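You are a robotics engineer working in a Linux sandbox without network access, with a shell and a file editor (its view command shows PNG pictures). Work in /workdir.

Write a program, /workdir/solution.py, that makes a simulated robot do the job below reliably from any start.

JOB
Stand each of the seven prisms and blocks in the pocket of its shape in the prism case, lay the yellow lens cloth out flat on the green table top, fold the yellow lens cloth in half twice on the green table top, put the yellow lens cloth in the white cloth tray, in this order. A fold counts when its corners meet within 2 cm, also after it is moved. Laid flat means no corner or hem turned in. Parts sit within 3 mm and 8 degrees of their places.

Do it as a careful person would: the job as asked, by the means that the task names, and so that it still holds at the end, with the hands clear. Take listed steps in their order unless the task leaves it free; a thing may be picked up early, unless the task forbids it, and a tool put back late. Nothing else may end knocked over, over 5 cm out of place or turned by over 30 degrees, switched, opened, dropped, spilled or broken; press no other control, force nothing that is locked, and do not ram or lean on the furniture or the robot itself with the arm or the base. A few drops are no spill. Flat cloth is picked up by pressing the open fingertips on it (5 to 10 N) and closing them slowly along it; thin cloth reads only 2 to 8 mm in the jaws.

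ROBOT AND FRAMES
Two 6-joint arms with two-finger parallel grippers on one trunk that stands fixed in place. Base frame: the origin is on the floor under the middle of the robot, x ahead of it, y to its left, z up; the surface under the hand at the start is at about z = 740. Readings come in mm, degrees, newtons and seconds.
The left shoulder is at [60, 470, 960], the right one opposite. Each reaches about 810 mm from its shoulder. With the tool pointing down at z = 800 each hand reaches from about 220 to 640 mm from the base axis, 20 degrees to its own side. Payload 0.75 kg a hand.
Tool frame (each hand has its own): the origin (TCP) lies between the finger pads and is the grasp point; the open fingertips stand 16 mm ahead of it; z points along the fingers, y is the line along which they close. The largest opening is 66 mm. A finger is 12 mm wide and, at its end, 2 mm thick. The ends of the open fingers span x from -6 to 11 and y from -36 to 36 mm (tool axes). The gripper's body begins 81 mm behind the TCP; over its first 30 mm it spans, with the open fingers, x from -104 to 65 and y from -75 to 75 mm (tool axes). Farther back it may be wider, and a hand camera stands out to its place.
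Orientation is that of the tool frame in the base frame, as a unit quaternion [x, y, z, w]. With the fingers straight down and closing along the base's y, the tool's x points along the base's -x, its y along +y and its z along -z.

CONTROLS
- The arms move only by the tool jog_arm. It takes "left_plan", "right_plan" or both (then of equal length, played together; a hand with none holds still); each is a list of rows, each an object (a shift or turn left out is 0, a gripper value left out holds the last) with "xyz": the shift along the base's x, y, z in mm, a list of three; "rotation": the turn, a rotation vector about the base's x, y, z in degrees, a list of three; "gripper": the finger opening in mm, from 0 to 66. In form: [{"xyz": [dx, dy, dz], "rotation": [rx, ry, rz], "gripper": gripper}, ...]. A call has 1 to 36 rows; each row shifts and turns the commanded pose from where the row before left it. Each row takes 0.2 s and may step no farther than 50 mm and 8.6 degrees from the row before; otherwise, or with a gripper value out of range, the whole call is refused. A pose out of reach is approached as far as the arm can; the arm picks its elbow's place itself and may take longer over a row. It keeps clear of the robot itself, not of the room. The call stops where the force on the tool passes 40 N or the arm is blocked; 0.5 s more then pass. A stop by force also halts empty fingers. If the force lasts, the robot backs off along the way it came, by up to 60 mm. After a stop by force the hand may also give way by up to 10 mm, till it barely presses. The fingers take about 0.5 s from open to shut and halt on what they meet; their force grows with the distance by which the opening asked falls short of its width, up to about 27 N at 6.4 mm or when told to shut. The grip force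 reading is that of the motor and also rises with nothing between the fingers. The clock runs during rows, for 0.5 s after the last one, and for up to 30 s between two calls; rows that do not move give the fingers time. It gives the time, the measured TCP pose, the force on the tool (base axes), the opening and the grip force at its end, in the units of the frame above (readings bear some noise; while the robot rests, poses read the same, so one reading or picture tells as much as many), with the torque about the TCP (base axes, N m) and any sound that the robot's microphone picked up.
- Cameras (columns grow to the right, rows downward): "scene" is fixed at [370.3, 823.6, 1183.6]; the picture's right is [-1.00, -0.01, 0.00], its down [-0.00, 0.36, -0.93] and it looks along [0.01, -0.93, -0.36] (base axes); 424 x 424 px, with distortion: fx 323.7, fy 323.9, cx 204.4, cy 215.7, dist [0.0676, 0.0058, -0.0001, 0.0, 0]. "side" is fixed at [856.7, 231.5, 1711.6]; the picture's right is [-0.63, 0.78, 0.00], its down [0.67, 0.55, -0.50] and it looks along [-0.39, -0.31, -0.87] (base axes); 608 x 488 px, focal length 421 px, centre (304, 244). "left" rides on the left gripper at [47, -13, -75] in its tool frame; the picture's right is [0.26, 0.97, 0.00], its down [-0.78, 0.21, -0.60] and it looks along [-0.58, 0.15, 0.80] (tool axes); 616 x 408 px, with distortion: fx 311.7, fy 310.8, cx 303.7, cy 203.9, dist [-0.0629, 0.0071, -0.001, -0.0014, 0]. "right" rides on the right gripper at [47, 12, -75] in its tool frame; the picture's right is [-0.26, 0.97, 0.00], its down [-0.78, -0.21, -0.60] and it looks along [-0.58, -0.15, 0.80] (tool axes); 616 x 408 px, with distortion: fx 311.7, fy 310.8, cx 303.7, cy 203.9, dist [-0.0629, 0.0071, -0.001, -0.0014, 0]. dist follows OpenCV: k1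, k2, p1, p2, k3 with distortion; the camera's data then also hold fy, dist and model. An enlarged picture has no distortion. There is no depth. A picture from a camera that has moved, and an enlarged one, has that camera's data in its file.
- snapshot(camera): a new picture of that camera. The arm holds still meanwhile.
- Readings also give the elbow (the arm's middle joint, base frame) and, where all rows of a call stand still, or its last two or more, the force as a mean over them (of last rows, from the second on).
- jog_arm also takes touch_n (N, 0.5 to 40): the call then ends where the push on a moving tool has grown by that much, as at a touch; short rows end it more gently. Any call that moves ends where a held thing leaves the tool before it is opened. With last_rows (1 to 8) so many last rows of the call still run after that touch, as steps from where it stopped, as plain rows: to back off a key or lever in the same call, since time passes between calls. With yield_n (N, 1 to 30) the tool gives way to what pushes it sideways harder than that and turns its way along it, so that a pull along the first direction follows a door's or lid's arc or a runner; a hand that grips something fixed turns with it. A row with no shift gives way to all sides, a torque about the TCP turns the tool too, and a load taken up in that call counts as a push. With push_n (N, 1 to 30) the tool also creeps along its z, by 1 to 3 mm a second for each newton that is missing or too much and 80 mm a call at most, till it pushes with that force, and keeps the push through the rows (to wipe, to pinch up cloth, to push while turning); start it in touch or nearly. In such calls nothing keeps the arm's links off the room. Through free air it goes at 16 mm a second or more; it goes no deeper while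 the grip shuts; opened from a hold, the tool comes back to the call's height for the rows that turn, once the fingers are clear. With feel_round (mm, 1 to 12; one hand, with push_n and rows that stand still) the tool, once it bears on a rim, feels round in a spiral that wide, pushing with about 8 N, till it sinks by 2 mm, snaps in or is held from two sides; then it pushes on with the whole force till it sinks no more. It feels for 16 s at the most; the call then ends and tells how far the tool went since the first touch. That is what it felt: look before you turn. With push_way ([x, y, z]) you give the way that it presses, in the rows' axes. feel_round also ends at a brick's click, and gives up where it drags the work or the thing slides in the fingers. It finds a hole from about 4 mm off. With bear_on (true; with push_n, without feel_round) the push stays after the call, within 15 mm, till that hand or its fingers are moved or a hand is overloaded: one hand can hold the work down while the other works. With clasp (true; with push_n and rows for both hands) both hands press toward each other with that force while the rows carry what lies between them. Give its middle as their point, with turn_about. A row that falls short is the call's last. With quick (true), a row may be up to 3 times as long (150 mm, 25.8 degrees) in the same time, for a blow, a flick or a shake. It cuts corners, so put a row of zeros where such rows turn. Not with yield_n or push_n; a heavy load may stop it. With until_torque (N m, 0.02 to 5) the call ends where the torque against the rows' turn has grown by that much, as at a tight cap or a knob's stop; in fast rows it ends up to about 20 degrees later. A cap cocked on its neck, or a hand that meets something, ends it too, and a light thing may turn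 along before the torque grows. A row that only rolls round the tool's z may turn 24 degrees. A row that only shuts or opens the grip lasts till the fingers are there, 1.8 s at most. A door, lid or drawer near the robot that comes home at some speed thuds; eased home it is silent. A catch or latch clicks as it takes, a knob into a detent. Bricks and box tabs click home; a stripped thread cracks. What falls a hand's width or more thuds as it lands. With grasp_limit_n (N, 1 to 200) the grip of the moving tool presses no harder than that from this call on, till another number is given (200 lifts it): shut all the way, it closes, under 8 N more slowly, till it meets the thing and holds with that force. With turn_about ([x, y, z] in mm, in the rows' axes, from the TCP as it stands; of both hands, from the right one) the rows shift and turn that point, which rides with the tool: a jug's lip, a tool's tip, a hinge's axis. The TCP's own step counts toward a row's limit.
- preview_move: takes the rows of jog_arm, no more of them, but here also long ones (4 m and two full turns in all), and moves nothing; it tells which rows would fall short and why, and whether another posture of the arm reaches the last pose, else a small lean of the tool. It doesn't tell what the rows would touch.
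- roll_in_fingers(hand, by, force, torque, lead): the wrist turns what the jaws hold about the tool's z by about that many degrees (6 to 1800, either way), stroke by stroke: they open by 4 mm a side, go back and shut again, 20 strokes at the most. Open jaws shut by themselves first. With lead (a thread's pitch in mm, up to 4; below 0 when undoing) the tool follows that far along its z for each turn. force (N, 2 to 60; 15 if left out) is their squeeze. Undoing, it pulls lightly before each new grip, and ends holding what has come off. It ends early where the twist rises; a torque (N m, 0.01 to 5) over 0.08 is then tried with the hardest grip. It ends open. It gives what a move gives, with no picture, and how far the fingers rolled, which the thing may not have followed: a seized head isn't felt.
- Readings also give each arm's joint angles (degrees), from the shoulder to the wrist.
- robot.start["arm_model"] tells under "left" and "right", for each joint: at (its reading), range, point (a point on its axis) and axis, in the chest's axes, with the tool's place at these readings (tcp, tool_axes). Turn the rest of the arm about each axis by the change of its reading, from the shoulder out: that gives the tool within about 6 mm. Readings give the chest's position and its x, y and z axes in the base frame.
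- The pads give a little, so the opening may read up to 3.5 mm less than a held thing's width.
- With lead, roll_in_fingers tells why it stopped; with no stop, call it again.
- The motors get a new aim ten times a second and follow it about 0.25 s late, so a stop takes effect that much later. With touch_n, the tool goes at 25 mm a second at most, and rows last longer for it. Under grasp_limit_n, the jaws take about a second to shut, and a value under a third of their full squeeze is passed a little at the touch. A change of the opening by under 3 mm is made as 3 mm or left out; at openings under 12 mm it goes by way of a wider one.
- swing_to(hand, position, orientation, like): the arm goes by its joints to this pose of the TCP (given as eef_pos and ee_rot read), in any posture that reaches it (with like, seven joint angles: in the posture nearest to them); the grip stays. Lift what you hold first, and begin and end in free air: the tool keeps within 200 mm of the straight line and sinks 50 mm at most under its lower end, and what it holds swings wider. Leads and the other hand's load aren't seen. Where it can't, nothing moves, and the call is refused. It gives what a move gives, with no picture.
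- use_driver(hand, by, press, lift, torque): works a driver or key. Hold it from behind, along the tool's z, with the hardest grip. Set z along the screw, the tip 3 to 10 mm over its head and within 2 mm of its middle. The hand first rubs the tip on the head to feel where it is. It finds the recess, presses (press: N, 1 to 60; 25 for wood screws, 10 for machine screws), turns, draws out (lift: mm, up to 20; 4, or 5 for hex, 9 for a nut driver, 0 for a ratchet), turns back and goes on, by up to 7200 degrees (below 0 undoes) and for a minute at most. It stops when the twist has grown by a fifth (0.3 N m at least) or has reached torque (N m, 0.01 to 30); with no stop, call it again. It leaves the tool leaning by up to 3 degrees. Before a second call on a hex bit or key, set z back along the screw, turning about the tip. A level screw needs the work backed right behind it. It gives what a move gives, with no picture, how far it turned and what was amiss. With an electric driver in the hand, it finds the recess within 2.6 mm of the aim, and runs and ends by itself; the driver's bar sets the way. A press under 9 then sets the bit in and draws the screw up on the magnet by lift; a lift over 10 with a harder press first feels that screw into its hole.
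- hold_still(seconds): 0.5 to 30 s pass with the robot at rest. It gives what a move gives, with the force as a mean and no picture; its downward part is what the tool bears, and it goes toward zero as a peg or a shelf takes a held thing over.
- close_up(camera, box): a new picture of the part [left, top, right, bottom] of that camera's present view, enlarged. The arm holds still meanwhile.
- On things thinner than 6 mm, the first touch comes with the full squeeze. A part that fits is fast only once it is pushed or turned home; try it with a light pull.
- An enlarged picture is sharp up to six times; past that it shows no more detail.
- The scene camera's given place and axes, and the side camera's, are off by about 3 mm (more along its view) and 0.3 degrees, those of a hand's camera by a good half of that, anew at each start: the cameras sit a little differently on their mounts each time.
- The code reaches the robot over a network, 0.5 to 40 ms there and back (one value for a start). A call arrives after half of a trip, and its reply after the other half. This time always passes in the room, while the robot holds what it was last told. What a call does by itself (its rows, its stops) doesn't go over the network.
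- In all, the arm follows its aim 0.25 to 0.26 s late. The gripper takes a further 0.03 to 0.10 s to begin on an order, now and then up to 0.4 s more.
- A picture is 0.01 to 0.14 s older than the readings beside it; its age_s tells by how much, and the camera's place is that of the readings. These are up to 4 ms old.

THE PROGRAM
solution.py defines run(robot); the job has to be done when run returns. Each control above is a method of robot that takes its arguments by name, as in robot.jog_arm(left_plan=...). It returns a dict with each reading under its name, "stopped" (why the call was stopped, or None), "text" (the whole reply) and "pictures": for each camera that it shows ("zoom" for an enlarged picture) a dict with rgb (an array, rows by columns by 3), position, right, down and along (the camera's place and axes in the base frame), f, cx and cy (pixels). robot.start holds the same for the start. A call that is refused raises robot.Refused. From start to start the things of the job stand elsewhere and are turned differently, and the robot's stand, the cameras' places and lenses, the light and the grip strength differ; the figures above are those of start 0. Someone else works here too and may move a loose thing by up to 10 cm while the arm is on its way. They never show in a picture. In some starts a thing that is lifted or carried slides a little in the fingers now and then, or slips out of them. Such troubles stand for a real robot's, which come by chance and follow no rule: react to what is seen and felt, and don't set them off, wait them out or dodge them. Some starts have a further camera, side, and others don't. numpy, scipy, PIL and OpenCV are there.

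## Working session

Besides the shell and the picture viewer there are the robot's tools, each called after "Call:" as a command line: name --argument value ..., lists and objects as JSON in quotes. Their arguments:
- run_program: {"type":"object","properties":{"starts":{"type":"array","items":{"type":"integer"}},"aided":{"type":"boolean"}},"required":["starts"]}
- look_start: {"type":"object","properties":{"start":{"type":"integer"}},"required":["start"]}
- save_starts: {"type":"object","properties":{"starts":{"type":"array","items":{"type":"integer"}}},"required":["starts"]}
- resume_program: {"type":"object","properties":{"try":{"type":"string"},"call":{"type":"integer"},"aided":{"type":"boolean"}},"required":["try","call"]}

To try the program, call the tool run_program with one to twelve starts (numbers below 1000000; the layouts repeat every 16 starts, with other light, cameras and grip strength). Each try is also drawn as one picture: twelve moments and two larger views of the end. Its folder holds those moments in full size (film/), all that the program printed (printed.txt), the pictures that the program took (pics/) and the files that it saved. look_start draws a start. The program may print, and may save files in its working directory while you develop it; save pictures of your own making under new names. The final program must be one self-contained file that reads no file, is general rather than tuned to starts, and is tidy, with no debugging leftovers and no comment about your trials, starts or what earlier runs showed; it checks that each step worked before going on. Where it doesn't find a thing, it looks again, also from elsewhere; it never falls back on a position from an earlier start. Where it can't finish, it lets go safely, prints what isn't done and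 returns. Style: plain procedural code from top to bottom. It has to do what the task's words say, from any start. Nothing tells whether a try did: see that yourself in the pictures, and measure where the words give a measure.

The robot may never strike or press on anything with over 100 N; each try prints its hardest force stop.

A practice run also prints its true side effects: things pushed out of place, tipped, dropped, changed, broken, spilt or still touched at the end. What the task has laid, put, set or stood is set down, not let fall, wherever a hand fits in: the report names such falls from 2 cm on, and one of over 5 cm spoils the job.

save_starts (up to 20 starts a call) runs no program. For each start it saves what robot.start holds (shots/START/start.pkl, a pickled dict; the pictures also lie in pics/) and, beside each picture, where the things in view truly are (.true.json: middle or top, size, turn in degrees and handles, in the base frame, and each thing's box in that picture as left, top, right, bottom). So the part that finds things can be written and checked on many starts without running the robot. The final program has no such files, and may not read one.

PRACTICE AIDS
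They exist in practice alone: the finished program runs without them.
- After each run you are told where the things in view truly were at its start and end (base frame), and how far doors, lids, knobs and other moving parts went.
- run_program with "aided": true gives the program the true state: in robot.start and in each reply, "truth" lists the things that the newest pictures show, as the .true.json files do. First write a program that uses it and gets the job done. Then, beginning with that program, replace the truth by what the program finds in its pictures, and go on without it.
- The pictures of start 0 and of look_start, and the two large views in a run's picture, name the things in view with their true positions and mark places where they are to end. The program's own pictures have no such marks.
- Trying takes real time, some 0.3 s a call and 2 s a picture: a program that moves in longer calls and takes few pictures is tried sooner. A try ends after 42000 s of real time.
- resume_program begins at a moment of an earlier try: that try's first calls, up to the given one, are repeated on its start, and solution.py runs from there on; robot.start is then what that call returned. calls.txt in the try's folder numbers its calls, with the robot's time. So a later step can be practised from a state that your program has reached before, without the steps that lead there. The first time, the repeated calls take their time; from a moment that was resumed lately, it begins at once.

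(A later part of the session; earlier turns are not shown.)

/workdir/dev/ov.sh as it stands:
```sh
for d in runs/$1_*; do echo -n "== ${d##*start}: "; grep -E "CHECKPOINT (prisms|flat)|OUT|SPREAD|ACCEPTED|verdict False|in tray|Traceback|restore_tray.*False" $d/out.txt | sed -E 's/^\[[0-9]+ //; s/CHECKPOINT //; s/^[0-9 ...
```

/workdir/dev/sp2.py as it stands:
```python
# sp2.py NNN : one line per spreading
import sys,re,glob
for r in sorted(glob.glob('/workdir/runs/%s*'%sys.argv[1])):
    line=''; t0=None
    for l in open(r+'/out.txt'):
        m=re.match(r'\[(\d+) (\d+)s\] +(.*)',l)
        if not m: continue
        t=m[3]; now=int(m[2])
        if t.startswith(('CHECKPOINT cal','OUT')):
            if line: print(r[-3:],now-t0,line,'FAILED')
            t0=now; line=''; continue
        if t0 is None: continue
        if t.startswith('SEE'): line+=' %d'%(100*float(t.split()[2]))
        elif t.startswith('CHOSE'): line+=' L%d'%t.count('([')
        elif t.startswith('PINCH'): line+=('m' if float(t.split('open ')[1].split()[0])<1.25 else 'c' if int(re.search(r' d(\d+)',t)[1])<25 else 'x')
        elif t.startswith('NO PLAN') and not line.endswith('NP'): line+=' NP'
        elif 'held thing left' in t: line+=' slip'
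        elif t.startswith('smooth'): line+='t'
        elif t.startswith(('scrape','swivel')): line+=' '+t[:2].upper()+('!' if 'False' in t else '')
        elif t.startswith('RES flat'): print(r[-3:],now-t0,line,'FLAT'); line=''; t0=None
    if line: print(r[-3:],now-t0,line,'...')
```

Call:
run_program --starts '[112,113,114,115,116,117,119,121,122,125,126,127]' --aided true

```text
start 112: the program ran to its end; ended at 1618 s after 785 calls; force stops 0; side effects: optics tray was pushed out of place; picture: runs/115_start112/film.png
truly, at the start (base frame, mm): prism case middle [592.0, 110.0, 749.0], turned -123.0 degrees; triangular prism middle [319.0, 67.0, 759.0], turned 80.0 degrees; half round block middle [307.0, 275.0, 761.0], turned -98.0 degrees; right angle prism middle [370.0, 285.0, 761.0], turned -80.0 degrees; oblong block middle [303.0, 195.0, 761.0], turned -10.0 degrees; round rod lens middle [398.0, 50.0, 753.0], turned 7.0 degrees; splitter cube middle [365.0, 228.0, 761.0], turned -70.0 degrees; trapezoid prism middle [421.0, 179.0, 755.0], turned -93.0 degrees; yellow lens cloth middle [595.0, -417.0, 765.0], its own corners [[605.0, -320.0, 741.0], [604.0, -425.0, 740.0], [601.0, -554.0, 741.0], [546.0, -415.0, 761.0]], 20% lying open; green table top top [635.0, 150.0, 740.0], turned -90.0 degrees; white cloth tray inside top [376.0, -453.0, 743.0], turned -86.0 degrees; white cloth tray middle [376.0, -453.0, 752.0], turned -86.0 degrees; black pad middle [335.0, 200.0, 743.0], turned -90.0 degrees
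truly, at the end (base frame, mm): prism case middle [599.0, 115.0, 749.0], turned -121.0 degrees; triangular prism middle [319.0, 67.0, 759.0], turned 80.0 degrees; half round block middle [307.0, 275.0, 761.0], turned -98.0 degrees; right angle prism middle [370.0, 285.0, 761.0], turned -80.0 degrees; oblong block middle [303.0, 195.0, 761.0], turned -10.0 degrees; round rod lens middle [398.0, 50.0, 753.0], turned 7.0 degrees; splitter cube middle [365.0, 228.0, 761.0], turned -70.0 degrees; trapezoid prism middle [421.0, 179.0, 755.0], turned -93.0 degrees; yellow lens cloth middle [401.0, -196.0, 741.0], its own corners [[548.0, -331.0, 748.0], [265.0, -350.0, 741.0], [251.0, -61.0, 741.0], [531.0, -58.0, 749.0]], 97% lying open; green table top top [635.0, 150.0, 740.0], turned -90.0 degrees; white cloth tray inside top [388.0, -608.0, 743.0], turned -84.0 degrees; white cloth tray middle [388.0, -608.0, 752.0], turned -84.0 degrees; black pad middle [335.0, 200.0, 743.0], turned -90.0 degrees; blue t-shirt middle [587.0, 722.0, 784.0], its own corners (two of the hem, then the upper outer ends) [[493.0, 714.0, 743.0], [598.0, 741.0, 742.0], [507.0, 593.0, 752.0], [518.0, 782.0, 741.0]], the middle of its top edge [698.0, 690.0, 745.0], 12% lying open
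EXC ck']>LIMIT+100 and world.get('phase')=='spread': raise RuntimeError('time')
                                                                              ^^^^^^^^^^^^^^^^^^^^^^^^^^
RuntimeError: time

start 113: the program ran to its end; ended at 1394 s after 690 calls; force stops 0; side effects: none; picture: runs/115_start113/film.png
truly, at the start (base frame, mm): prism case middle [589.0, 359.0, 749.0], turned -54.0 degrees; triangular prism middle [312.0, 317.0, 761.0], turned -65.0 degrees; half round block middle [307.0, 475.0, 761.0], turned -98.0 degrees; right angle prism middle [387.0, 527.0, 761.0], turned 12.0 degrees; oblong block middle [303.0, 395.0, 761.0], turned -10.0 degrees; round rod lens middle [398.0, 250.0, 755.0], turned 97.0 degrees; splitter cube middle [365.0, 428.0, 761.0], turned -70.0 degrees; trapezoid prism middle [383.0, 337.0, 761.0], turned 130.0 degrees; yellow lens cloth middle [562.0, -253.0, 755.0], its own corners [[566.0, -176.0, 741.0], [595.0, -231.0, 742.0], [619.0, -382.0, 741.0], [512.0, -257.0, 745.0]], 23% lying open; green table top top [635.0, 350.0, 740.0], turned -90.0 degrees; white cloth tray inside top [383.0, -244.0, 743.0], turned -106.0 degrees; black pad middle [335.0, 400.0, 743.0], turned -90.0 degrees; white cloth tray middle [383.0, -244.0, 752.0], turned -106.0 degrees
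truly, at the end (base frame, mm): prism case middle [589.0, 359.0, 749.0], turned -54.0 degrees; triangular prism middle [312.0, 317.0, 761.0], turned -65.0 degrees; half round block middle [307.0, 475.0, 761.0], turned -98.0 degrees; right angle prism middle [387.0, 527.0, 761.0], turned 12.0 degrees; oblong block middle [303.0, 395.0, 761.0], turned -10.0 degrees; round rod lens middle [398.0, 250.0, 755.0], turned 97.0 degrees; splitter cube middle [365.0, 428.0, 761.0], turned -70.0 degrees; trapezoid prism middle [383.0, 337.0, 761.0], turned 130.0 degrees; yellow lens cloth middle [506.0, -85.0, 745.0], its own corners [[556.0, -159.0, 741.0], [562.0, -142.0, 754.0], [561.0, -162.0, 752.0], [555.0, -163.0, 748.0]], 25% lying open; green table top top [635.0, 350.0, 740.0], turned -90.0 degrees; white cloth tray inside top [398.0, -241.0, 743.0], turned -107.0 degrees; black pad middle [335.0, 400.0, 743.0], turned -90.0 degrees; white cloth tray middle [398.0, -241.0, 752.0], turned -107.0 degrees
Not done: folding the cloth twice with its corners meeting
Not done: putting the cloth in the tray

start 114: the program ran to its end; ended at 1400 s after 692 calls; force stops 0; side effects: none; picture: runs/115_start114/film.png
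truly, at the start (base frame, mm): prism case middle [595.0, 148.0, 749.0], turned 59.0 degrees; triangular prism middle [310.0, 96.0, 761.0], turned 166.0 degrees; half round block middle [312.0, 303.0, 761.0], turned 87.0 degrees; right angle prism middle [392.0, 304.0, 761.0], turned 145.0 degrees; oblong block middle [308.0, 196.0, 761.0], turned -10.0 degrees; round rod lens middle [400.0, 104.0, 761.0], turned -106.0 degrees; splitter cube middle [359.0, 234.0, 761.0], turned 96.0 degrees; trapezoid prism middle [388.0, 161.0, 761.0], turned 113.0 degrees; yellow lens cloth middle [555.0, -416.0, 763.0], its own corners [[519.0, -325.0, 741.0], [560.0, -422.0, 740.0], [642.0, -512.0, 741.0], [488.0, -449.0, 762.0]], 21% lying open; green table top top [635.0, 150.0, 740.0], turned -90.0 degrees; white cloth tray inside top [369.0, -392.0, 743.0], turned -79.0 degrees; white cloth tray middle [369.0, -392.0, 752.0], turned -79.0 degrees; black pad middle [340.0, 201.0, 743.0], turned -90.0 degrees
truly, at the end (base frame, mm): prism case middle [595.0, 148.0, 749.0], turned 59.0 degrees; triangular prism middle [310.0, 96.0, 761.0], turned 166.0 degrees; half round block middle [312.0, 303.0, 761.0], turned 87.0 degrees; right angle prism middle [392.0, 304.0, 761.0], turned 145.0 degrees; oblong block middle [308.0, 196.0, 761.0], turned -10.0 degrees; round rod lens middle [400.0, 104.0, 761.0], turned -106.0 degrees; splitter cube middle [359.0, 234.0, 761.0], turned 96.0 degrees; trapezoid prism middle [388.0, 161.0, 761.0], turned 113.0 degrees; yellow lens cloth middle [373.0, -390.0, 747.0], its own corners [[304.0, -333.0, 759.0], [298.0, -333.0, 749.0], [304.0, -324.0, 749.0], [303.0, -322.0, 745.0]], 26% lying open; green table top top [635.0, 150.0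, 740.0], turned -90.0 degrees; white cloth tray inside top [367.0, -389.0, 743.0], turned -80.0 degrees; white cloth tray middle [367.0, -389.0, 752.0], turned -80.0 degrees; black pad middle [340.0, 201.0, 743.0], turned -90.0 degrees; blue t-shirt middle [587.0, 722.0, 784.0], its own corners (two of the hem, then the upper outer ends) [[493.0, 714.0, 743.0], [598.0, 741.0, 742.0], [507.0, 593.0, 752.0], [518.0, 782.0, 741.0]], the middle of its top edge [698.0, 690.0, 745.0], 12% lying open

start 115: the program ran to its end; ended at 1409 s after 727 calls; force stops 0; side effects: none; picture: runs/115_start115/film.png
truly, at the start (base frame, mm): prism case middle [593.0, 361.0, 749.0], turned 171.0 degrees; triangular prism middle [308.0, 332.0, 761.0], turned -164.0 degrees; half round block middle [307.0, 475.0, 761.0], turned -98.0 degrees; right angle prism middle [384.0, 513.0, 761.0], turned -52.0 degrees; oblong block middle [303.0, 395.0, 761.0], turned -10.0 degrees; round rod lens middle [385.0, 339.0, 761.0], turned 2.0 degrees; splitter cube middle [365.0, 428.0, 761.0], turned -70.0 degrees; trapezoid prism middle [410.0, 398.0, 757.0], turned -96.0 degrees; yellow lens cloth middle [576.0, -271.0, 758.0], its own corners [[520.0, -188.0, 741.0], [578.0, -225.0, 741.0], [642.0, -384.0, 741.0], [526.0, -318.0, 741.0]], 24% lying open; green table top top [635.0, 350.0, 740.0], turned -90.0 degrees; white cloth tray inside top [384.0, -163.0, 743.0], turned -104.0 degrees; black pad middle [335.0, 400.0, 743.0], turned -90.0 degrees; white cloth tray middle [384.0, -163.0, 752.0], turned -104.0 degrees
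truly, at the end (base frame, mm): prism case middle [593.0, 361.0, 749.0], turned 171.0 degrees; triangular prism middle [308.0, 332.0, 761.0], turned -164.0 degrees; half round block middle [307.0, 475.0, 761.0], turned -98.0 degrees; right angle prism middle [384.0, 513.0, 761.0], turned -52.0 degrees; oblong block middle [303.0, 395.0, 761.0], turned -10.0 degrees; round rod lens middle [385.0, 339.0, 761.0], turned 2.0 degrees; splitter cube middle [365.0, 428.0, 761.0], turned -70.0 degrees; trapezoid prism middle [410.0, 398.0, 757.0], turned -96.0 degrees; yellow lens cloth middle [392.0, -166.0, 747.0], its own corners [[332.0, -100.0, 754.0], [328.0, -97.0, 750.0], [325.0, -96.0, 749.0], [328.0, -94.0, 748.0]], 25% lying open; green table top top [635.0, 350.0, 740.0], turned -90.0 degrees; white cloth tray inside top [402.0, -159.0, 743.0], turned -104.0 degrees; black pad middle [335.0, 400.0, 743.0], turned -90.0 degrees; white cloth tray middle [402.0, -159.0, 752.0], turned -104.0 degrees

start 116: the program ran to its end; ended at 1466 s after 736 calls; force stops 0; side effects: none; picture: runs/115_start116/film.png
truly, at the start (base frame, mm): prism case middle [584.0, 200.0, 749.0], turned -50.0 degrees; triangular prism middle [313.0, 132.0, 761.0], turned -165.0 degrees; half round block middle [294.0, 276.0, 761.0], turned -88.0 degrees; right angle prism middle [357.0, 328.0, 761.0], turned -38.0 degrees; oblong block middle [303.0, 211.0, 761.0], turned -8.0 degrees; round rod lens middle [381.0, 122.0, 761.0], turned -80.0 degrees; splitter cube middle [359.0, 240.0, 761.0], turned -60.0 degrees; trapezoid prism middle [370.0, 178.0, 761.0], turned -92.0 degrees; yellow lens cloth middle [596.0, -466.0, 757.0], its own corners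 [[605.0, -364.0, 743.0], [602.0, -464.0, 741.0], [629.0, -601.0, 741.0], [539.0, -517.0, 753.0]], 22% lying open; green table top top [635.0, 150.0, 740.0], turned -90.0 degrees; white cloth tray inside top [385.0, -420.0, 743.0], turned -83.0 degrees; black pad middle [334.0, 207.0, 743.0], turned -80.0 degrees; white cloth tray middle [385.0, -420.0, 752.0], turned -83.0 degrees
truly, at the end (base frame, mm): prism case middle [584.0, 200.0, 749.0], turned -50.0 degrees; triangular prism middle [317.0, 136.0, 761.0], turned -164.0 degrees; half round block middle [295.0, 280.0, 761.0], turned -87.0 degrees; right angle prism middle [357.0, 333.0, 761.0], turned -37.0 degrees; oblong block middle [306.0, 215.0, 761.0], turned -7.0 degrees; round rod lens middle [385.0, 127.0, 761.0], turned -80.0 degrees; splitter cube middle [361.0, 245.0, 761.0], turned -60.0 degrees; trapezoid prism middle [372.0, 184.0, 761.0], turned -92.0 degrees; yellow lens cloth middle [504.0, -92.0, 743.0], its own corners [[574.0, -152.0, 742.0], [580.0, -147.0, 748.0], [579.0, -147.0, 751.0], [574.0, -143.0, 752.0]], 27% lying open; green table top top [635.0, 150.0, 740.0], turned -90.0 degrees; white cloth tray inside top [387.0, -416.0, 743.0], turned -84.0 degrees; white cloth tray middle [387.0, -416.0, 752.0], turned -84.0 degrees; black pad middle [337.0, 213.0, 743.0], turned -79.0 degrees; blue t-shirt middle [587.0, 722.0, 784.0], its own corners (two of the hem, then the upper outer ends) [[493.0, 714.0, 743.0], [598.0, 741.0, 742.0], [507.0, 593.0, 752.0], [518.0, 782.0, 741.0]], the middle of its top edge [698.0, 690.0, 745.0], 12% lying open
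Not done: folding the cloth twice with its corners meeting
Not done: putting the cloth in the tray

start 117: the program ran to its end; ended at 1630 s after 813 calls; force stops 0; side effects: optics tray was pushed out of place; picture: runs/115_start117/film.png
truly, at the start (base frame, mm): prism case middle [575.0, 342.0, 749.0], turned 96.0 degrees; triangular prism middle [302.0, 299.0, 761.0], turned -60.0 degrees; half round block middle [307.0, 475.0, 761.0], turned -98.0 degrees; right angle prism middle [348.0, 543.0, 758.0], turned 105.0 degrees; oblong block middle [300.0, 366.0, 761.0], turned -161.0 degrees; round rod lens middle [375.0, 251.0, 753.0], turned -180.0 degrees; splitter cube middle [413.0, 430.0, 758.0], turned -81.0 degrees; trapezoid prism middle [366.0, 344.0, 761.0], turned -5.0 degrees; yellow lens cloth middle [595.0, -212.0, 760.0], its own corners [[570.0, -127.0, 741.0], [598.0, -208.0, 740.0], [661.0, -331.0, 741.0], [571.0, -242.0, 765.0]], 19% lying open; green table top top [635.0, 350.0, 740.0], turned -90.0 degrees; white cloth tray inside top [394.0, -195.0, 743.0], turned -98.0 degrees; white cloth tray middle [394.0, -195.0, 752.0], turned -98.0 degrees; black pad middle [335.0, 400.0, 743.0], turned -90.0 degrees
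truly, at the end (base frame, mm): prism case middle [575.0, 342.0, 749.0], turned 96.0 degrees; triangular prism middle [302.0, 299.0, 761.0], turned -60.0 degrees; half round block middle [307.0, 475.0, 761.0], turned -98.0 degrees; right angle prism middle [348.0, 543.0, 758.0], turned 105.0 degrees; oblong block middle [300.0, 366.0, 761.0], turned -161.0 degrees; round rod lens middle [375.0, 251.0, 753.0], turned -180.0 degrees; splitter cube middle [413.0, 430.0, 758.0], turned -81.0 degrees; trapezoid prism middle [366.0, 344.0, 761.0], turned -5.0 degrees; yellow lens cloth middle [434.0, -9.0, 742.0], its own corners [[283.0, -149.0, 744.0], [573.0, -162.0, 741.0], [584.0, 129.0, 741.0], [305.0, 135.0, 750.0]], 98% lying open; green table top top [635.0, 350.0, 740.0], turned -90.0 degrees; white cloth tray inside top [381.0, -436.0, 743.0], turned -99.0 degrees; white cloth tray middle [381.0, -436.0, 752.0], turned -99.0 degrees; black pad middle [335.0, 400.0, 743.0], turned -90.0 degrees
EXC ck']>LIMIT+100 and world.get('phase')=='spread': raise RuntimeError('time')
                                                                              ^^^^^^^^^^^^^^^^^^^^^^^^^^
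RuntimeError: time

start 119: the program ran to its end; ended at 1568 s after 773 calls; force stops 0; side effects: none; picture: runs/115_start119/film.png
truly, at the start (base frame, mm): prism case middle [563.0, 272.0, 749.0], turned 98.0 degrees; triangular prism middle [318.0, 314.0, 761.0], turned -59.0 degrees; half round block middle [296.0, 470.0, 761.0], turned -92.0 degrees; right angle prism middle [358.0, 486.0, 761.0], turned -74.0 degrees; oblong block middle [300.0, 374.0, 761.0], turned -44.0 degrees; round rod lens middle [383.0, 281.0, 761.0], turned 101.0 degrees; splitter cube middle [359.0, 429.0, 761.0], turned -64.0 degrees; trapezoid prism middle [365.0, 367.0, 761.0], turned -96.0 degrees; yellow lens cloth middle [585.0, -218.0, 763.0], its own corners [[542.0, -127.0, 741.0], [592.0, -215.0, 740.0], [654.0, -334.0, 741.0], [535.0, -246.0, 741.0]], 20% lying open; green table top top [635.0, 350.0, 740.0], turned -90.0 degrees; white cloth tray inside top [376.0, -202.0, 743.0], turned -100.0 degrees; white cloth tray middle [376.0, -202.0, 752.0], turned -100.0 degrees; black pad middle [332.0, 398.0, 743.0], turned -84.0 degrees
truly, at the end (base frame, mm): prism case middle [563.0, 272.0, 749.0], turned 98.0 degrees; triangular prism middle [318.0, 314.0, 761.0], turned -59.0 degrees; half round block middle [296.0, 470.0, 761.0], turned -92.0 degrees; right angle prism middle [358.0, 486.0, 761.0], turned -74.0 degrees; oblong block middle [300.0, 374.0, 761.0], turned -44.0 degrees; round rod lens middle [383.0, 281.0, 761.0], turned 101.0 degrees; splitter cube middle [359.0, 429.0, 761.0], turned -64.0 degrees; trapezoid prism middle [365.0, 367.0, 761.0], turned -96.0 degrees; yellow lens cloth middle [496.0, 18.0, 746.0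], its own corners [[550.0, -118.0, 745.0], [545.0, -120.0, 741.0], [570.0, 134.0, 754.0], [562.0, 135.0, 746.0]], 39% lying open; green table top top [635.0, 350.0, 740.0], turned -90.0 degrees; white cloth tray inside top [397.0, -200.0, 743.0], turned -100.0 degrees; black pad middle [332.0, 398.0, 743.0], turned -84.0 degrees; white cloth tray middle [397.0, -200.0, 752.0], turned -100.0 degrees
Not done: folding the cloth twice with its corners meeting
Not done: putting the cloth in the tray

start 121: the program ran to its end; ended at 1772 s after 890 calls; force stops 0; side effects: none; picture: runs/115_start121/film.png
truly, at the start (base frame, mm): prism case middle [569.0, 392.0, 749.0], turned -59.0 degrees; triangular prism middle [315.0, 281.0, 761.0], turned 114.0 degrees; half round block middle [309.0, 476.0, 761.0], turned -99.0 degrees; right angle prism middle [373.0, 485.0, 761.0], turned -81.0 degrees; oblong block middle [304.0, 396.0, 761.0], turned -11.0 degrees; round rod lens middle [386.0, 278.0, 761.0], turned 14.0 degrees; splitter cube middle [367.0, 428.0, 761.0], turned -71.0 degrees; trapezoid prism middle [366.0, 366.0, 761.0], turned -103.0 degrees; yellow lens cloth middle [656.0, -263.0, 757.0], its own corners [[602.0, -205.0, 741.0], [672.0, -231.0, 741.0], [726.0, -388.0, 741.0], [670.0, -214.0, 746.0]], 20% lying open; green table top top [635.0, 350.0, 740.0], turned -90.0 degrees; white cloth tray inside top [387.0, -147.0, 743.0], turned -72.0 degrees; black pad middle [337.0, 400.0, 743.0], turned -91.0 degrees; white cloth tray middle [387.0, -147.0, 752.0], turned -72.0 degrees
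truly, at the end (base frame, mm): prism case middle [569.0, 392.0, 749.0], turned -59.0 degrees; triangular prism middle [315.0, 281.0, 761.0], turned 114.0 degrees; half round block middle [309.0, 476.0, 761.0], turned -99.0 degrees; right angle prism middle [373.0, 485.0, 761.0], turned -81.0 degrees; oblong block middle [304.0, 396.0, 761.0], turned -11.0 degrees; round rod lens middle [386.0, 278.0, 761.0], turned 14.0 degrees; splitter cube middle [367.0, 428.0, 761.0], turned -71.0 degrees; trapezoid prism middle [366.0, 366.0, 761.0], turned -103.0 degrees; yellow lens cloth middle [384.0, -137.0, 749.0], its own corners [[309.0, -88.0, 749.0], [304.0, -88.0, 753.0], [301.0, -83.0, 745.0], [312.0, -86.0, 749.0]], 25% lying open; green table top top [635.0, 350.0, 740.0], turned -90.0 degrees; white cloth tray inside top [366.0, -150.0, 743.0], turned -67.0 degrees; black pad middle [337.0, 400.0, 743.0], turned -91.0 degrees; white cloth tray middle [366.0, -150.0, 752.0], turned -67.0 degrees

start 122: the program ran to its end; ended at 1405 s after 713 calls; force stops 0; side effects: none; picture: runs/115_start122/film.png
truly, at the start (base frame, mm): prism case middle [564.0, 441.0, 749.0], turned -11.0 degrees; triangular prism middle [309.0, 318.0, 761.0], turned -66.0 degrees; half round block middle [307.0, 475.0, 761.0], turned -99.0 degrees; right angle prism middle [371.0, 484.0, 761.0], turned -81.0 degrees; oblong block middle [302.0, 396.0, 761.0], turned -11.0 degrees; round rod lens middle [354.0, 380.0, 761.0], turned -103.0 degrees; splitter cube middle [364.0, 427.0, 761.0], turned -71.0 degrees; trapezoid prism middle [489.0, 299.0, 755.0], turned -176.0 degrees; yellow lens cloth middle [583.0, -275.0, 758.0], its own corners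 [[530.0, -202.0, 741.0], [605.0, -255.0, 740.0], [648.0, -397.0, 741.0], [555.0, -252.0, 778.0]], 20% lying open; green table top top [635.0, 350.0, 740.0], turned -90.0 degrees; white cloth tray inside top [370.0, -211.0, 743.0], turned -83.0 degrees; white cloth tray middle [370.0, -211.0, 752.0], turned -83.0 degrees; black pad middle [334.0, 400.0, 743.0], turned -91.0 degrees
truly, at the end (base frame, mm): prism case middle [564.0, 441.0, 749.0], turned -11.0 degrees; triangular prism middle [309.0, 318.0, 761.0], turned -66.0 degrees; half round block middle [307.0, 475.0, 761.0], turned -99.0 degrees; right angle prism middle [371.0, 484.0, 761.0], turned -81.0 degrees; oblong block middle [302.0, 396.0, 761.0], turned -11.0 degrees; round rod lens middle [354.0, 380.0, 761.0], turned -103.0 degrees; splitter cube middle [364.0, 427.0, 761.0], turned -71.0 degrees; trapezoid prism middle [489.0, 299.0, 755.0], turned -176.0 degrees; yellow lens cloth middle [377.0, -204.0, 748.0], its own corners [[315.0, -140.0, 764.0], [315.0, -134.0, 745.0], [315.0, -137.0, 746.0], [310.0, -139.0, 747.0]], 24% lying open; green table top top [635.0, 350.0, 740.0], turned -90.0 degrees; white cloth tray inside top [371.0, -204.0, 743.0], turned -83.0 degrees; black pad middle [334.0, 400.0, 743.0], turned -91.0 degrees; white cloth tray middle [371.0, -204.0, 752.0], turned -83.0 degrees
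Not done: folding the cloth twice with its corners meeting
Not done: putting the cloth in the tray

start 125: the program ran to its end; ended at 1775 s after 879 calls; force stops 0; side effects: none; picture: runs/115_start125/film.png
truly, at the start (base frame, mm): prism case middle [589.0, 407.0, 749.0], turned 28.0 degrees; triangular prism middle [302.0, 316.0, 761.0], turned -66.0 degrees; half round block middle [298.0, 473.0, 761.0], turned -99.0 degrees; right angle prism middle [359.0, 509.0, 761.0], turned -39.0 degrees; oblong block middle [294.0, 393.0, 761.0], turned -11.0 degrees; round rod lens middle [385.0, 257.0, 758.0], turned -56.0 degrees; splitter cube middle [365.0, 435.0, 761.0], turned -95.0 degrees; trapezoid prism middle [375.0, 337.0, 761.0], turned -167.0 degrees; yellow lens cloth middle [611.0, -298.0, 755.0], its own corners [[575.0, -217.0, 741.0], [640.0, -278.0, 741.0], [683.0, -424.0, 741.0], [572.0, -355.0, 741.0]], 22% lying open; green table top top [635.0, 350.0, 740.0], turned -90.0 degrees; white cloth tray inside top [368.0, -220.0, 743.0], turned -85.0 degrees; white cloth tray middle [368.0, -220.0, 752.0], turned -85.0 degrees; black pad middle [326.0, 398.0, 743.0], turned -91.0 degrees
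truly, at the end (base frame, mm): prism case middle [589.0, 407.0, 749.0], turned 28.0 degrees; triangular prism middle [302.0, 316.0, 761.0], turned -66.0 degrees; half round block middle [298.0, 473.0, 761.0], turned -99.0 degrees; right angle prism middle [359.0, 509.0, 761.0], turned -39.0 degrees; oblong block middle [294.0, 393.0, 761.0], turned -11.0 degrees; round rod lens middle [385.0, 257.0, 758.0], turned -56.0 degrees; splitter cube middle [365.0, 435.0, 761.0], turned -95.0 degrees; trapezoid prism middle [375.0, 337.0, 761.0], turned -167.0 degrees; yellow lens cloth middle [503.0, -45.0, 744.0], its own corners [[535.0, -132.0, 757.0], [534.0, -125.0, 742.0], [538.0, -125.0, 743.0], [547.0, -132.0, 749.0]], 26% lying open; green table top top [635.0, 350.0, 740.0], turned -90.0 degrees; white cloth tray inside top [368.0, -213.0, 743.0], turned -85.0 degrees; black pad middle [326.0, 398.0, 743.0], turned -91.0 degrees; white cloth tray middle [368.0, -213.0, 752.0], turned -85.0 degrees
Not done: folding the cloth twice with its corners meeting
Not done: putting the cloth in the tray

start 126: the program ran to its end; ended at 1870 s after 871 calls; force stops 1, the hardest at 54 N; side effects: none; picture: runs/115_start126/film.png
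truly, at the start (base frame, mm): prism case middle [533.0, 256.0, 749.0], turned -65.0 degrees; triangular prism middle [250.0, 103.0, 749.0], turned 161.0 degrees; half round block middle [281.0, 357.0, 761.0], turned -74.0 degrees; right angle prism middle [346.0, 351.0, 761.0], turned -27.0 degrees; oblong block middle [253.0, 245.0, 761.0], turned -10.0 degrees; round rod lens middle [319.0, 104.0, 755.0], turned -153.0 degrees; splitter cube middle [361.0, 260.0, 758.0], turned -177.0 degrees; trapezoid prism middle [332.0, 203.0, 761.0], turned 172.0 degrees; yellow lens cloth middle [538.0, -396.0, 760.0], its own corners [[531.0, -311.0, 741.0], [566.0, -400.0, 744.0], [564.0, -526.0, 741.0], [509.0, -399.0, 760.0]], 19% lying open; green table top top [585.0, 200.0, 740.0], turned -90.0 degrees; white cloth tray inside top [339.0, -387.0, 743.0], turned -101.0 degrees; black pad middle [285.0, 250.0, 743.0], turned -90.0 degrees; white cloth tray middle [339.0, -387.0, 752.0], turned -101.0 degrees
truly, at the end (base frame, mm): prism case middle [533.0, 256.0, 749.0], turned -65.0 degrees; triangular prism middle [250.0, 103.0, 749.0], turned 161.0 degrees; half round block middle [281.0, 357.0, 761.0], turned -74.0 degrees; right angle prism middle [346.0, 351.0, 761.0], turned -27.0 degrees; oblong block middle [253.0, 245.0, 761.0], turned -10.0 degrees; round rod lens middle [319.0, 104.0, 755.0], turned -153.0 degrees; splitter cube middle [361.0, 260.0, 758.0], turned -177.0 degrees; trapezoid prism middle [332.0, 203.0, 761.0], turned 172.0 degrees; yellow lens cloth middle [518.0, -89.0, 744.0], its own corners [[581.0, -153.0, 742.0], [582.0, -149.0, 745.0], [597.0, -145.0, 746.0], [593.0, -149.0, 749.0]], 26% lying open; green table top top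 [585.0, 200.0, 740.0], turned -90.0 degrees; white cloth tray inside top [366.0, -386.0, 743.0], turned -104.0 degrees; white cloth tray middle [366.0, -386.0, 752.0], turned -104.0 degrees; black pad middle [285.0, 250.0, 743.0], turned -90.0 degrees
Not done: folding the cloth twice with its corners meeting
Not done: putting the cloth in the tray

start 127: the program ran to its end; ended at 1628 s after 801 calls; force stops 0; side effects: optics tray was pushed out of place; picture: runs/115_start127/film.png
truly, at the start (base frame, mm): prism case middle [567.0, 135.0, 749.0], turned 54.0 degrees; triangular prism middle [310.0, 92.0, 761.0], turned -5.0 degrees; half round block middle [298.0, 269.0, 761.0], turned -97.0 degrees; right angle prism middle [362.0, 280.0, 761.0], turned -79.0 degrees; oblong block middle [292.0, 347.0, 751.0], turned -97.0 degrees; round rod lens middle [388.0, 43.0, 753.0], turned 1.0 degrees; splitter cube middle [412.0, 233.0, 752.0], turned 103.0 degrees; trapezoid prism middle [358.0, 161.0, 761.0], turned -101.0 degrees; yellow lens cloth middle [588.0, -404.0, 755.0], its own corners [[531.0, -339.0, 741.0], [600.0, -397.0, 741.0], [668.0, -513.0, 741.0], [558.0, -409.0, 772.0]], 20% lying open; green table top top [635.0, 150.0, 740.0], turned -90.0 degrees; white cloth tray inside top [393.0, -432.0, 743.0], turned -97.0 degrees; black pad middle [328.0, 195.0, 743.0], turned -89.0 degrees; white cloth tray middle [393.0, -432.0, 752.0], turned -97.0 degrees
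truly, at the end (base frame, mm): prism case middle [568.0, 136.0, 749.0], turned 54.0 degrees; triangular prism middle [310.0, 92.0, 761.0], turned -5.0 degrees; half round block middle [298.0, 269.0, 761.0], turned -97.0 degrees; right angle prism middle [362.0, 280.0, 761.0], turned -79.0 degrees; oblong block middle [292.0, 347.0, 751.0], turned -97.0 degrees; round rod lens middle [388.0, 43.0, 753.0], turned 1.0 degrees; splitter cube middle [412.0, 233.0, 752.0], turned 103.0 degrees; trapezoid prism middle [358.0, 161.0, 761.0], turned -101.0 degrees; yellow lens cloth middle [487.0, -102.0, 748.0], its own corners [[416.0, 21.0, 741.0], [621.0, 0.0, 758.0], [464.0, -69.0, 746.0], [372.0, -217.0, 741.0]], 59% lying open; green table top top [635.0, 150.0, 740.0], turned -90.0 degrees; white cloth tray inside top [392.0, -607.0, 743.0], turned -96.0 degrees; white cloth tray middle [392.0, -607.0, 752.0], turned -96.0 degrees; black pad middle [328.0, 195.0, 743.0], turned -89.0 degrees
EXC ck']>LIMIT+100 and world.get('phase')=='spread': raise RuntimeError('time')
                                                                              ^^^^^^^^^^^^^^^^^^^^^^^^^^
RuntimeError: time
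```

```bash
cd /workdir; bash dev/ov.sh 115; python3 dev/nf.py 115; python3 dev/sp2.py 115 | cut -c1-250; python3 dev/so.py 115 | sed 's/| end.*//' | cut -c1-200
```

```text
== 112: 71s] prisms 41;687s] flat 334;strip 40 [24.] true 12/11;strip 5 [31.] true 12/11;846s] OUT 1;1014s] flat 484;strip 40 [6.] true 6/6;strip 5 [6.] true 6/6;1217s] OUT 1;1618s] Traceback (most recent call last):;
== 113: 60s] prisms 37;291s] flat 148;320s] OUT 1;386s] flat 196;strip 40 [18.] true 26/26;strip 5 [25.] true 26/26;532s] OUT 1;1067s] flat 530;strip 40 [16.] true 13/3;strip 5 [9.] true 13/3;packet 40 [24.] true 23/21;packet 5 [39.] true 23/21;1370s] OUT 1;
== 114: 72s] prisms 41;390s] flat 196;strip 40 [5.] true 7/7;strip 5 [6.] true 7/7;packet 40 [11.] true 22/22;packet 5 [12.] true 22/22;686s] in tray 1.97;686s] verdict False true 23;686s] OUT 1;1059s] flat 516;strip 40 [8.] true 9/4;strip 5 [7.] true 9/4;packet 40 [12.] true 15/11;packet 5 [11.] true 15/11;1369s] in tray 15.75;tray 40 [10.] true 18/11;tray 5 [13.] true 18/11;1375s] ACCEPTED;1375s] OUT 3;
== 115: 61s] prisms 37;300s] flat 154;strip 40 [7.] true 8/4;strip 5 [5.] true 8/4;packet 40 [38.] true 22/16;625s] OUT 1;1069s] flat 545;strip 40 [15.] true 5/5;strip 5 [1.] true 5/5;packet 40 [7.] true 7/5;packet 5 [6.] true 7/5;1375s] in tray 11.48;tray 40 [10.] true 10/8;tray 5 [10.] true 10/8;1381s] ACCEPTED;1381s] OUT 3;
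== 116: 69s] prisms 41;519s] flat 256;strip 40 [14.] true 12/6;strip 5 [15.] true 12/6;packet 40 [15.] true 22/20;packet 5 [12.] true 22/20;828s] in tray 11.00;tray 40 [16.] true 22/21;tray 5 [17.] true 22/21;834s] OUT 1;1160s] flat 573;strip 40 [12.] true 10/9;strip 5 [11.] true 10/9;packet 40 [14.] true 13/9;packet 5 [19.] true 13/9;1440s] OUT 1;
== 117: 58s] prisms 37;294s] flat 145;strip 40 [14.] true 12/8;strip 5 [10.] true 12/8;packet 40 [19.] true 20/15;604s] OUT 1;822s] flat 405;strip 40 [1.] true 2/2;strip 5 [1.] true 2/2;packet 40 [4.] true 11/11;packet 5 [1.] true 11/11;1109s] in tray 21.16;tray 40 [11.] true 12/11;tray 5 [12.] true 12/11;1115s] ACCEPTED;1118s] OUT 1;1630s] Traceback (most recent call last):;
== 119: 80s] prisms 43;292s] flat 135;strip 40 [5.] true 5/5;strip 5 [5.] true 5/5;packet 40 [14.] true 20/15;packet 5 [14.] true 20/15;592s] in tray 9.00;tray 40 [14.] true 18/15;tray 5 [14.] true 18/15;599s] ACCEPTED;602s] OUT 1;1506s] flat 736;1538s] verdict False true 12;1538s] OUT 1;
== 121: 63s] prisms 37;301s] flat 147;strip 40 [3.] true 2/2;strip 5 [3.] true 2/2;packet 40 [8.] true 15/12;packet 5 [11.] true 15/12;622s] in tray -0.84;tray 40 [18.] true 19/18;tray 5 [19.] true 19/18;628s] OUT 1;920s] flat 459;strip 40 [1.] true 11/11;strip 5 [12.] true 11/11;packet 40 [16.] true 23/13;packet 5 [14.] true 23/13;1228s] in tray -3.16;tray 40 [14.] true 16/9;tray 5 [14.] true 16/9;1234s] ACCEPTED;1237s] OUT 1;1436s] flat 712;strip 40 [14.] true 12/8;strip 5 [16.] true 12/8;packet 40 [9.] true 9/9;packet 5 [9.] true 9/9;1734s] in tray -5.39;tray 40 [10.] true 11/11;tray 5 [11.] true 11/11;1741s] ACCEPTED;1741s] OUT 3;
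== 122: 67s] prisms 37;516s] flat 257;strip 40 [10.] true 11/7;strip 5 [9.] true 11/7;packet 40 [12.] true 14/12;packet 5 [12.] true 14/12;811s] in tray 13.00;tray 40 [16.] true 16/14;tray 5 [17.] true 16/14;817s] OUT 1;1078s] flat 541;strip 40 [7.] true 7/3;strip 5 [5.] true 7/3;packet 40 [12.] true 20/10;1370s] in tray 11.86;tray 40 [20.] true 20/8;tray 5 [17.] true 20/8;1376s] OUT 1;
== 125: 64s] prisms 37;278s] flat 140;strip 40 [34.] true 89/88;strip 5 [38.] true 89/88;448s] OUT 1;854s] flat 432;913s] verdict False true 56;913s] OUT 1;1450s] flat 714;strip 40 [2.] true 3/2;strip 5 [2.] true 3/2;packet 40 [18.] true 19/15;packet 5 [18.] true 19/15;1745s] OUT 1;
== 126: 75s] prisms 42;1595s] flat 723;strip 40 [8.] true 10/9;strip 5 [7.] true 10/9;packet 40 [19.] true 18/18;packet 5 [19.] true 18/18;1845s] OUT 1;
== 127: 69s] prisms 41;827s] flat 384;strip 40 [13.] true 15/14;strip 5 [14.] true 15/14;1095s] verdict False true 24;1095s] OUT 1;1628s] Traceback (most recent call last):;
115
   other 56 fail 5 quartiles [0.34 0.44 0.61 0.74 0.84] >0.87: 0.07
   far 9 fail 1 quartiles [0.73 0.89 0.9  0.92 0.93] >0.87: 0.78
   near 41 fail 6 quartiles [0.52 0.78 0.89 0.91 0.93] >0.87: 0.54
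112 592  19 L1mmm 19 L1mc 30 L2cc 45 L1c 54 L2cc 92t 91tt 93 SW 93 SC 94t 94 SW 90 SC 94t 94 93 L2cc 94tt 94t 93 FLAT
112 168  47 L2xc 61 L2cc 92tt 92t 92 FLAT
112 401  35 L2cc 39 L2xmc 34 L2xx 50 L2cx NP 48 L2cx 48 L2 slipcc NP 47 L2xx 61 L2cc 91t ...
113 204  21 L1mc 39 L2xc 79 L2cc 91t 92tt 92 FLAT
113 66  91t 93t 92 FLAT
113 535  49 L2cmc 41 L2cx 38 L2xc 60 L2cc 65 SW 65 L2 slipcc 89t 91tt 92 SW 92 SC 92tt 93 SW 92 SC 94tt 93 SW 94 FLAT
114 294  18 L1c 36 L2cmx 47 L2mcmc 46 L2cc slip 39 L2cc 92t 92t 93 FLAT
114 373  24 L1x 13 L1c 35 L2cx 41 L2cc 87t 88t 90 SC 91t 91 SW 89 SC 92t 92 FLAT
115 211  20 L1c slip 21 L1c 38 L2xc 64 L2cc 92t 92tt 93 FLAT
115 444  24 L1c 53 L2cx 59 L2xc 56 L2cx 54 L2xx 39 L2cmc 47 L2xx 65 L2cx slip 51 L2cc 93t 93tt 93 FLAT
116 426  19 L1c 34 L2cmx 22 L2cc 22 L2xx 36 L2cmc 87t 86t 87 SC 89t 88 SW 88 SW 88 FLAT
116 326  23 L1c 27 L2xc 27 L2cc 39 L2cc 72 SW 80 L2mcc 89t 90tt 91 FLAT
117 209  18 L1c 48 L2xc 79 L2 slipmcc 91t 92tt 93 FLAT
117 218  23 L1c 51 L2xx 78 L2cc 93t 93tt 93 SW 93 FLAT
117 512  24 L1c 30 L2xc 67 L2cc 65 L1c 54 L2cc slip 35 L2xx 43 L2mxc 88t 89tt 90 SW 89 SW 90 SC 93tt ...
119 183  19 L1mmc 34 L2cc 91t 91tt 92 FLAT
119 904  24 L1c 28 L2cx 37 L2cx 30 L2xc 76 SW 74 L2xx 74 L2cc 88tt 88t 89 SC 91t 90 SW 89 SW 90 SC 92t 91 90 L2cc 91t 92tt 91 SW 91 SC 92t 91 SW 84 84 SW 88 L2cc 88t 88t 90 SW 89 FLAT
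121 211  18 L1x 28 L2xmc 66 L2cc 90t 91tt 92 FLAT
121 292  23 L1c 42 L2cx 68 L2mcc 89tt 90t 90 SC 91tt 91 FLAT
121 199  23 L1c 43 L2xc 84 L2cc 88tt 89t 91 FLAT
122 423  16 L1mc 32 L2cx slip 33 L2xc 55 L2cmmc 79 L2xx 73 L2cc 90t 91tt 93 SW 92 FLAT
122 261  23 L1c 41 L2cx 73 SW 74 L2xx 74 L2cc 94t 94tt 94 FLAT
125 189  19 L1c 38 L2xc 82 L2 slipcc 90t 91tt 91 FLAT
125 406  45 L2cc 44 L2xc 65 L2xc 42 L2xc 52 L2xc 36 L2cc 75 SW 79 L2cc 93t 93tt 93 FLAT
125 537  43 L2xx 48 L2xx 68 L2cc 91tt 92t 92 SC 92tt 92 SW 91 SC 93tt 93 SW 92 92 L2cc 93tt 93tt 93 FLAT
126 1494  17 L1c 27 L2cmc 74 L2cc 78 L2xc 84 L2cx 85t 86t 86 SC 88tt 89 SW 88 SC 90 90 L2xc 90tt 89 89 L2cc 90t 90t 91 SC 91tt 90 90 L2cmc NP 89 L2cc 89t 89tt 90 SC 90tt 90 89 L2cx 88t 88t 89 SC 90tt 90 SW 89 SC 91 91 L2xc 89t 89t 89 SW 90 SC 92tt 93
127 733  17 L1x 28 L2cc 86t 88t 89 SC 90t 90 SW 91 SW 91 SC 92t 92 SW 88 SC 93tt 93 94 L2cc 92t 93tt 93 SW 92 SC 93tt 93 SW 88 SC 93tt 93 FLAT
127 533  25 L2xc 28 L2mcc slip NP 25 L1c NP 22 L2xx 44 L2cx 45 L2 42 L2mx 42 L1x 51 L2cx 62 L2mcmc 28 L1c 35 L2cx NP ...

115 112 far [7, -8, 5]      near [9, 11, 3]     
115 112 far [5, -3, 0]      near [5, 1, 3]      
115 113
115 113 far [-4, -26, 1]    near [-1, -22, -1]  
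115 113 far [2, 2, 13]      near [7, 24, 5]      | fold2 D22 +0,+3 +6,+2 +3,-18
115 114 far [1, -7, 1]      near [0, -4, 12]     | fold2 D22 +4,-6 +20,-10 +10,-3 | stowed D23 +1,-5 +21,-10 +8,-3
115 114 far [-3, 2, 8]      near [2, -1, 8]      | fold2 D15 +0,+1 +9,-5 +4,-5 | stowed D17 -1,-2 +6,-10 +0,-11 
115 115 far [4, -2, 7]      near [1, 23, -3]     | fold2 D21 +7,-1 +16,+1 +5,-3
115 115 far [5, 1, 2]       near [7, -1, 7]      | fold2 D7 +5,-2 +3,-2 +5,-1 | stowed D9 +3,-3 +0,-4 -3,-7 
115 116 far [4, -5, 10]     near [13, -7, 9]     | fold2 D22 +8,-3 +12,-16 +3,-7 | stowed D22 +8,-7 +10,-18 -2,-14
115 116 far [7, -5, 4]      near [8, 13, 0]      | fold2 D13 +7,-4 +6,-4 +1,-9
115 117 far [4, -7, 9]      near [0, 16, -4]     | fold2 D19 +2,-6 +4,+2 +14,-2
115 117 far [0, 2, 1]       near [4, 4, 2]       | fold2 D11 +1,+1 +9,-7 +9,+1 | stowed D11 +2,-2 +8,-8 +7,-7 
115 119 far [4, -3, 1]      near [5, 3, 8]       | fold2 D20 +6,-5 +0,+5 -7,+1 | stowed D18 +4,-5 +1,+5 -10,+0 
115 119
115 121 far [-2, 0, 1]      near [-3, 1, 2]      | fold2 D14 -2,+1 -3,+9 -8,+9 | stowed D18 -3,-1 -3,+6 -16,+8
115 121 far [9, -6, -3]     near [3, 3, 1]       | fold2 D22 +11,-3 +11,-2 +10,-8 | stowed D16 +8,-4 +6,-3 +5,-4 
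115 121 far [3, -7, 9]      near [2, 2, 0]       | fold2 D9 +4,-6 +0,+0 -3,+1 | stowed D11 -1,-5 -6,-7 -9,-6 
115 122 far [0, -7, 8]      near [5, 1, 6]       | fold2 D13 +3,-3 +12,-3 +6,-2 | stowed D16 +3,-5 +13,-6 +8,-8
115 122 far [0, -3, 6]      near [2, -2, 10]     | fold2 D19 +1,-2 +8,-5 +4,-3 | stowed D20 +0,-3 +6,-5 +0,-7
115 125 far [-14, -87, 7]   near [8, 18, -4]    
115 125
115 125 far [2, -1, 2]      near [1, -2, 6]      | fold2 D18 +4,-2 +15,+1 +5,+6
115 126 far [1, -9, 5]      near [-16, 12, 4]    | fold2 D18 +1,-4 +17,-7 +12,-3
115 127 far [4, -13, 6]     near [8, 6, 7]       | fold2 D23 +5,-10 +16,+10 +14,+4
```

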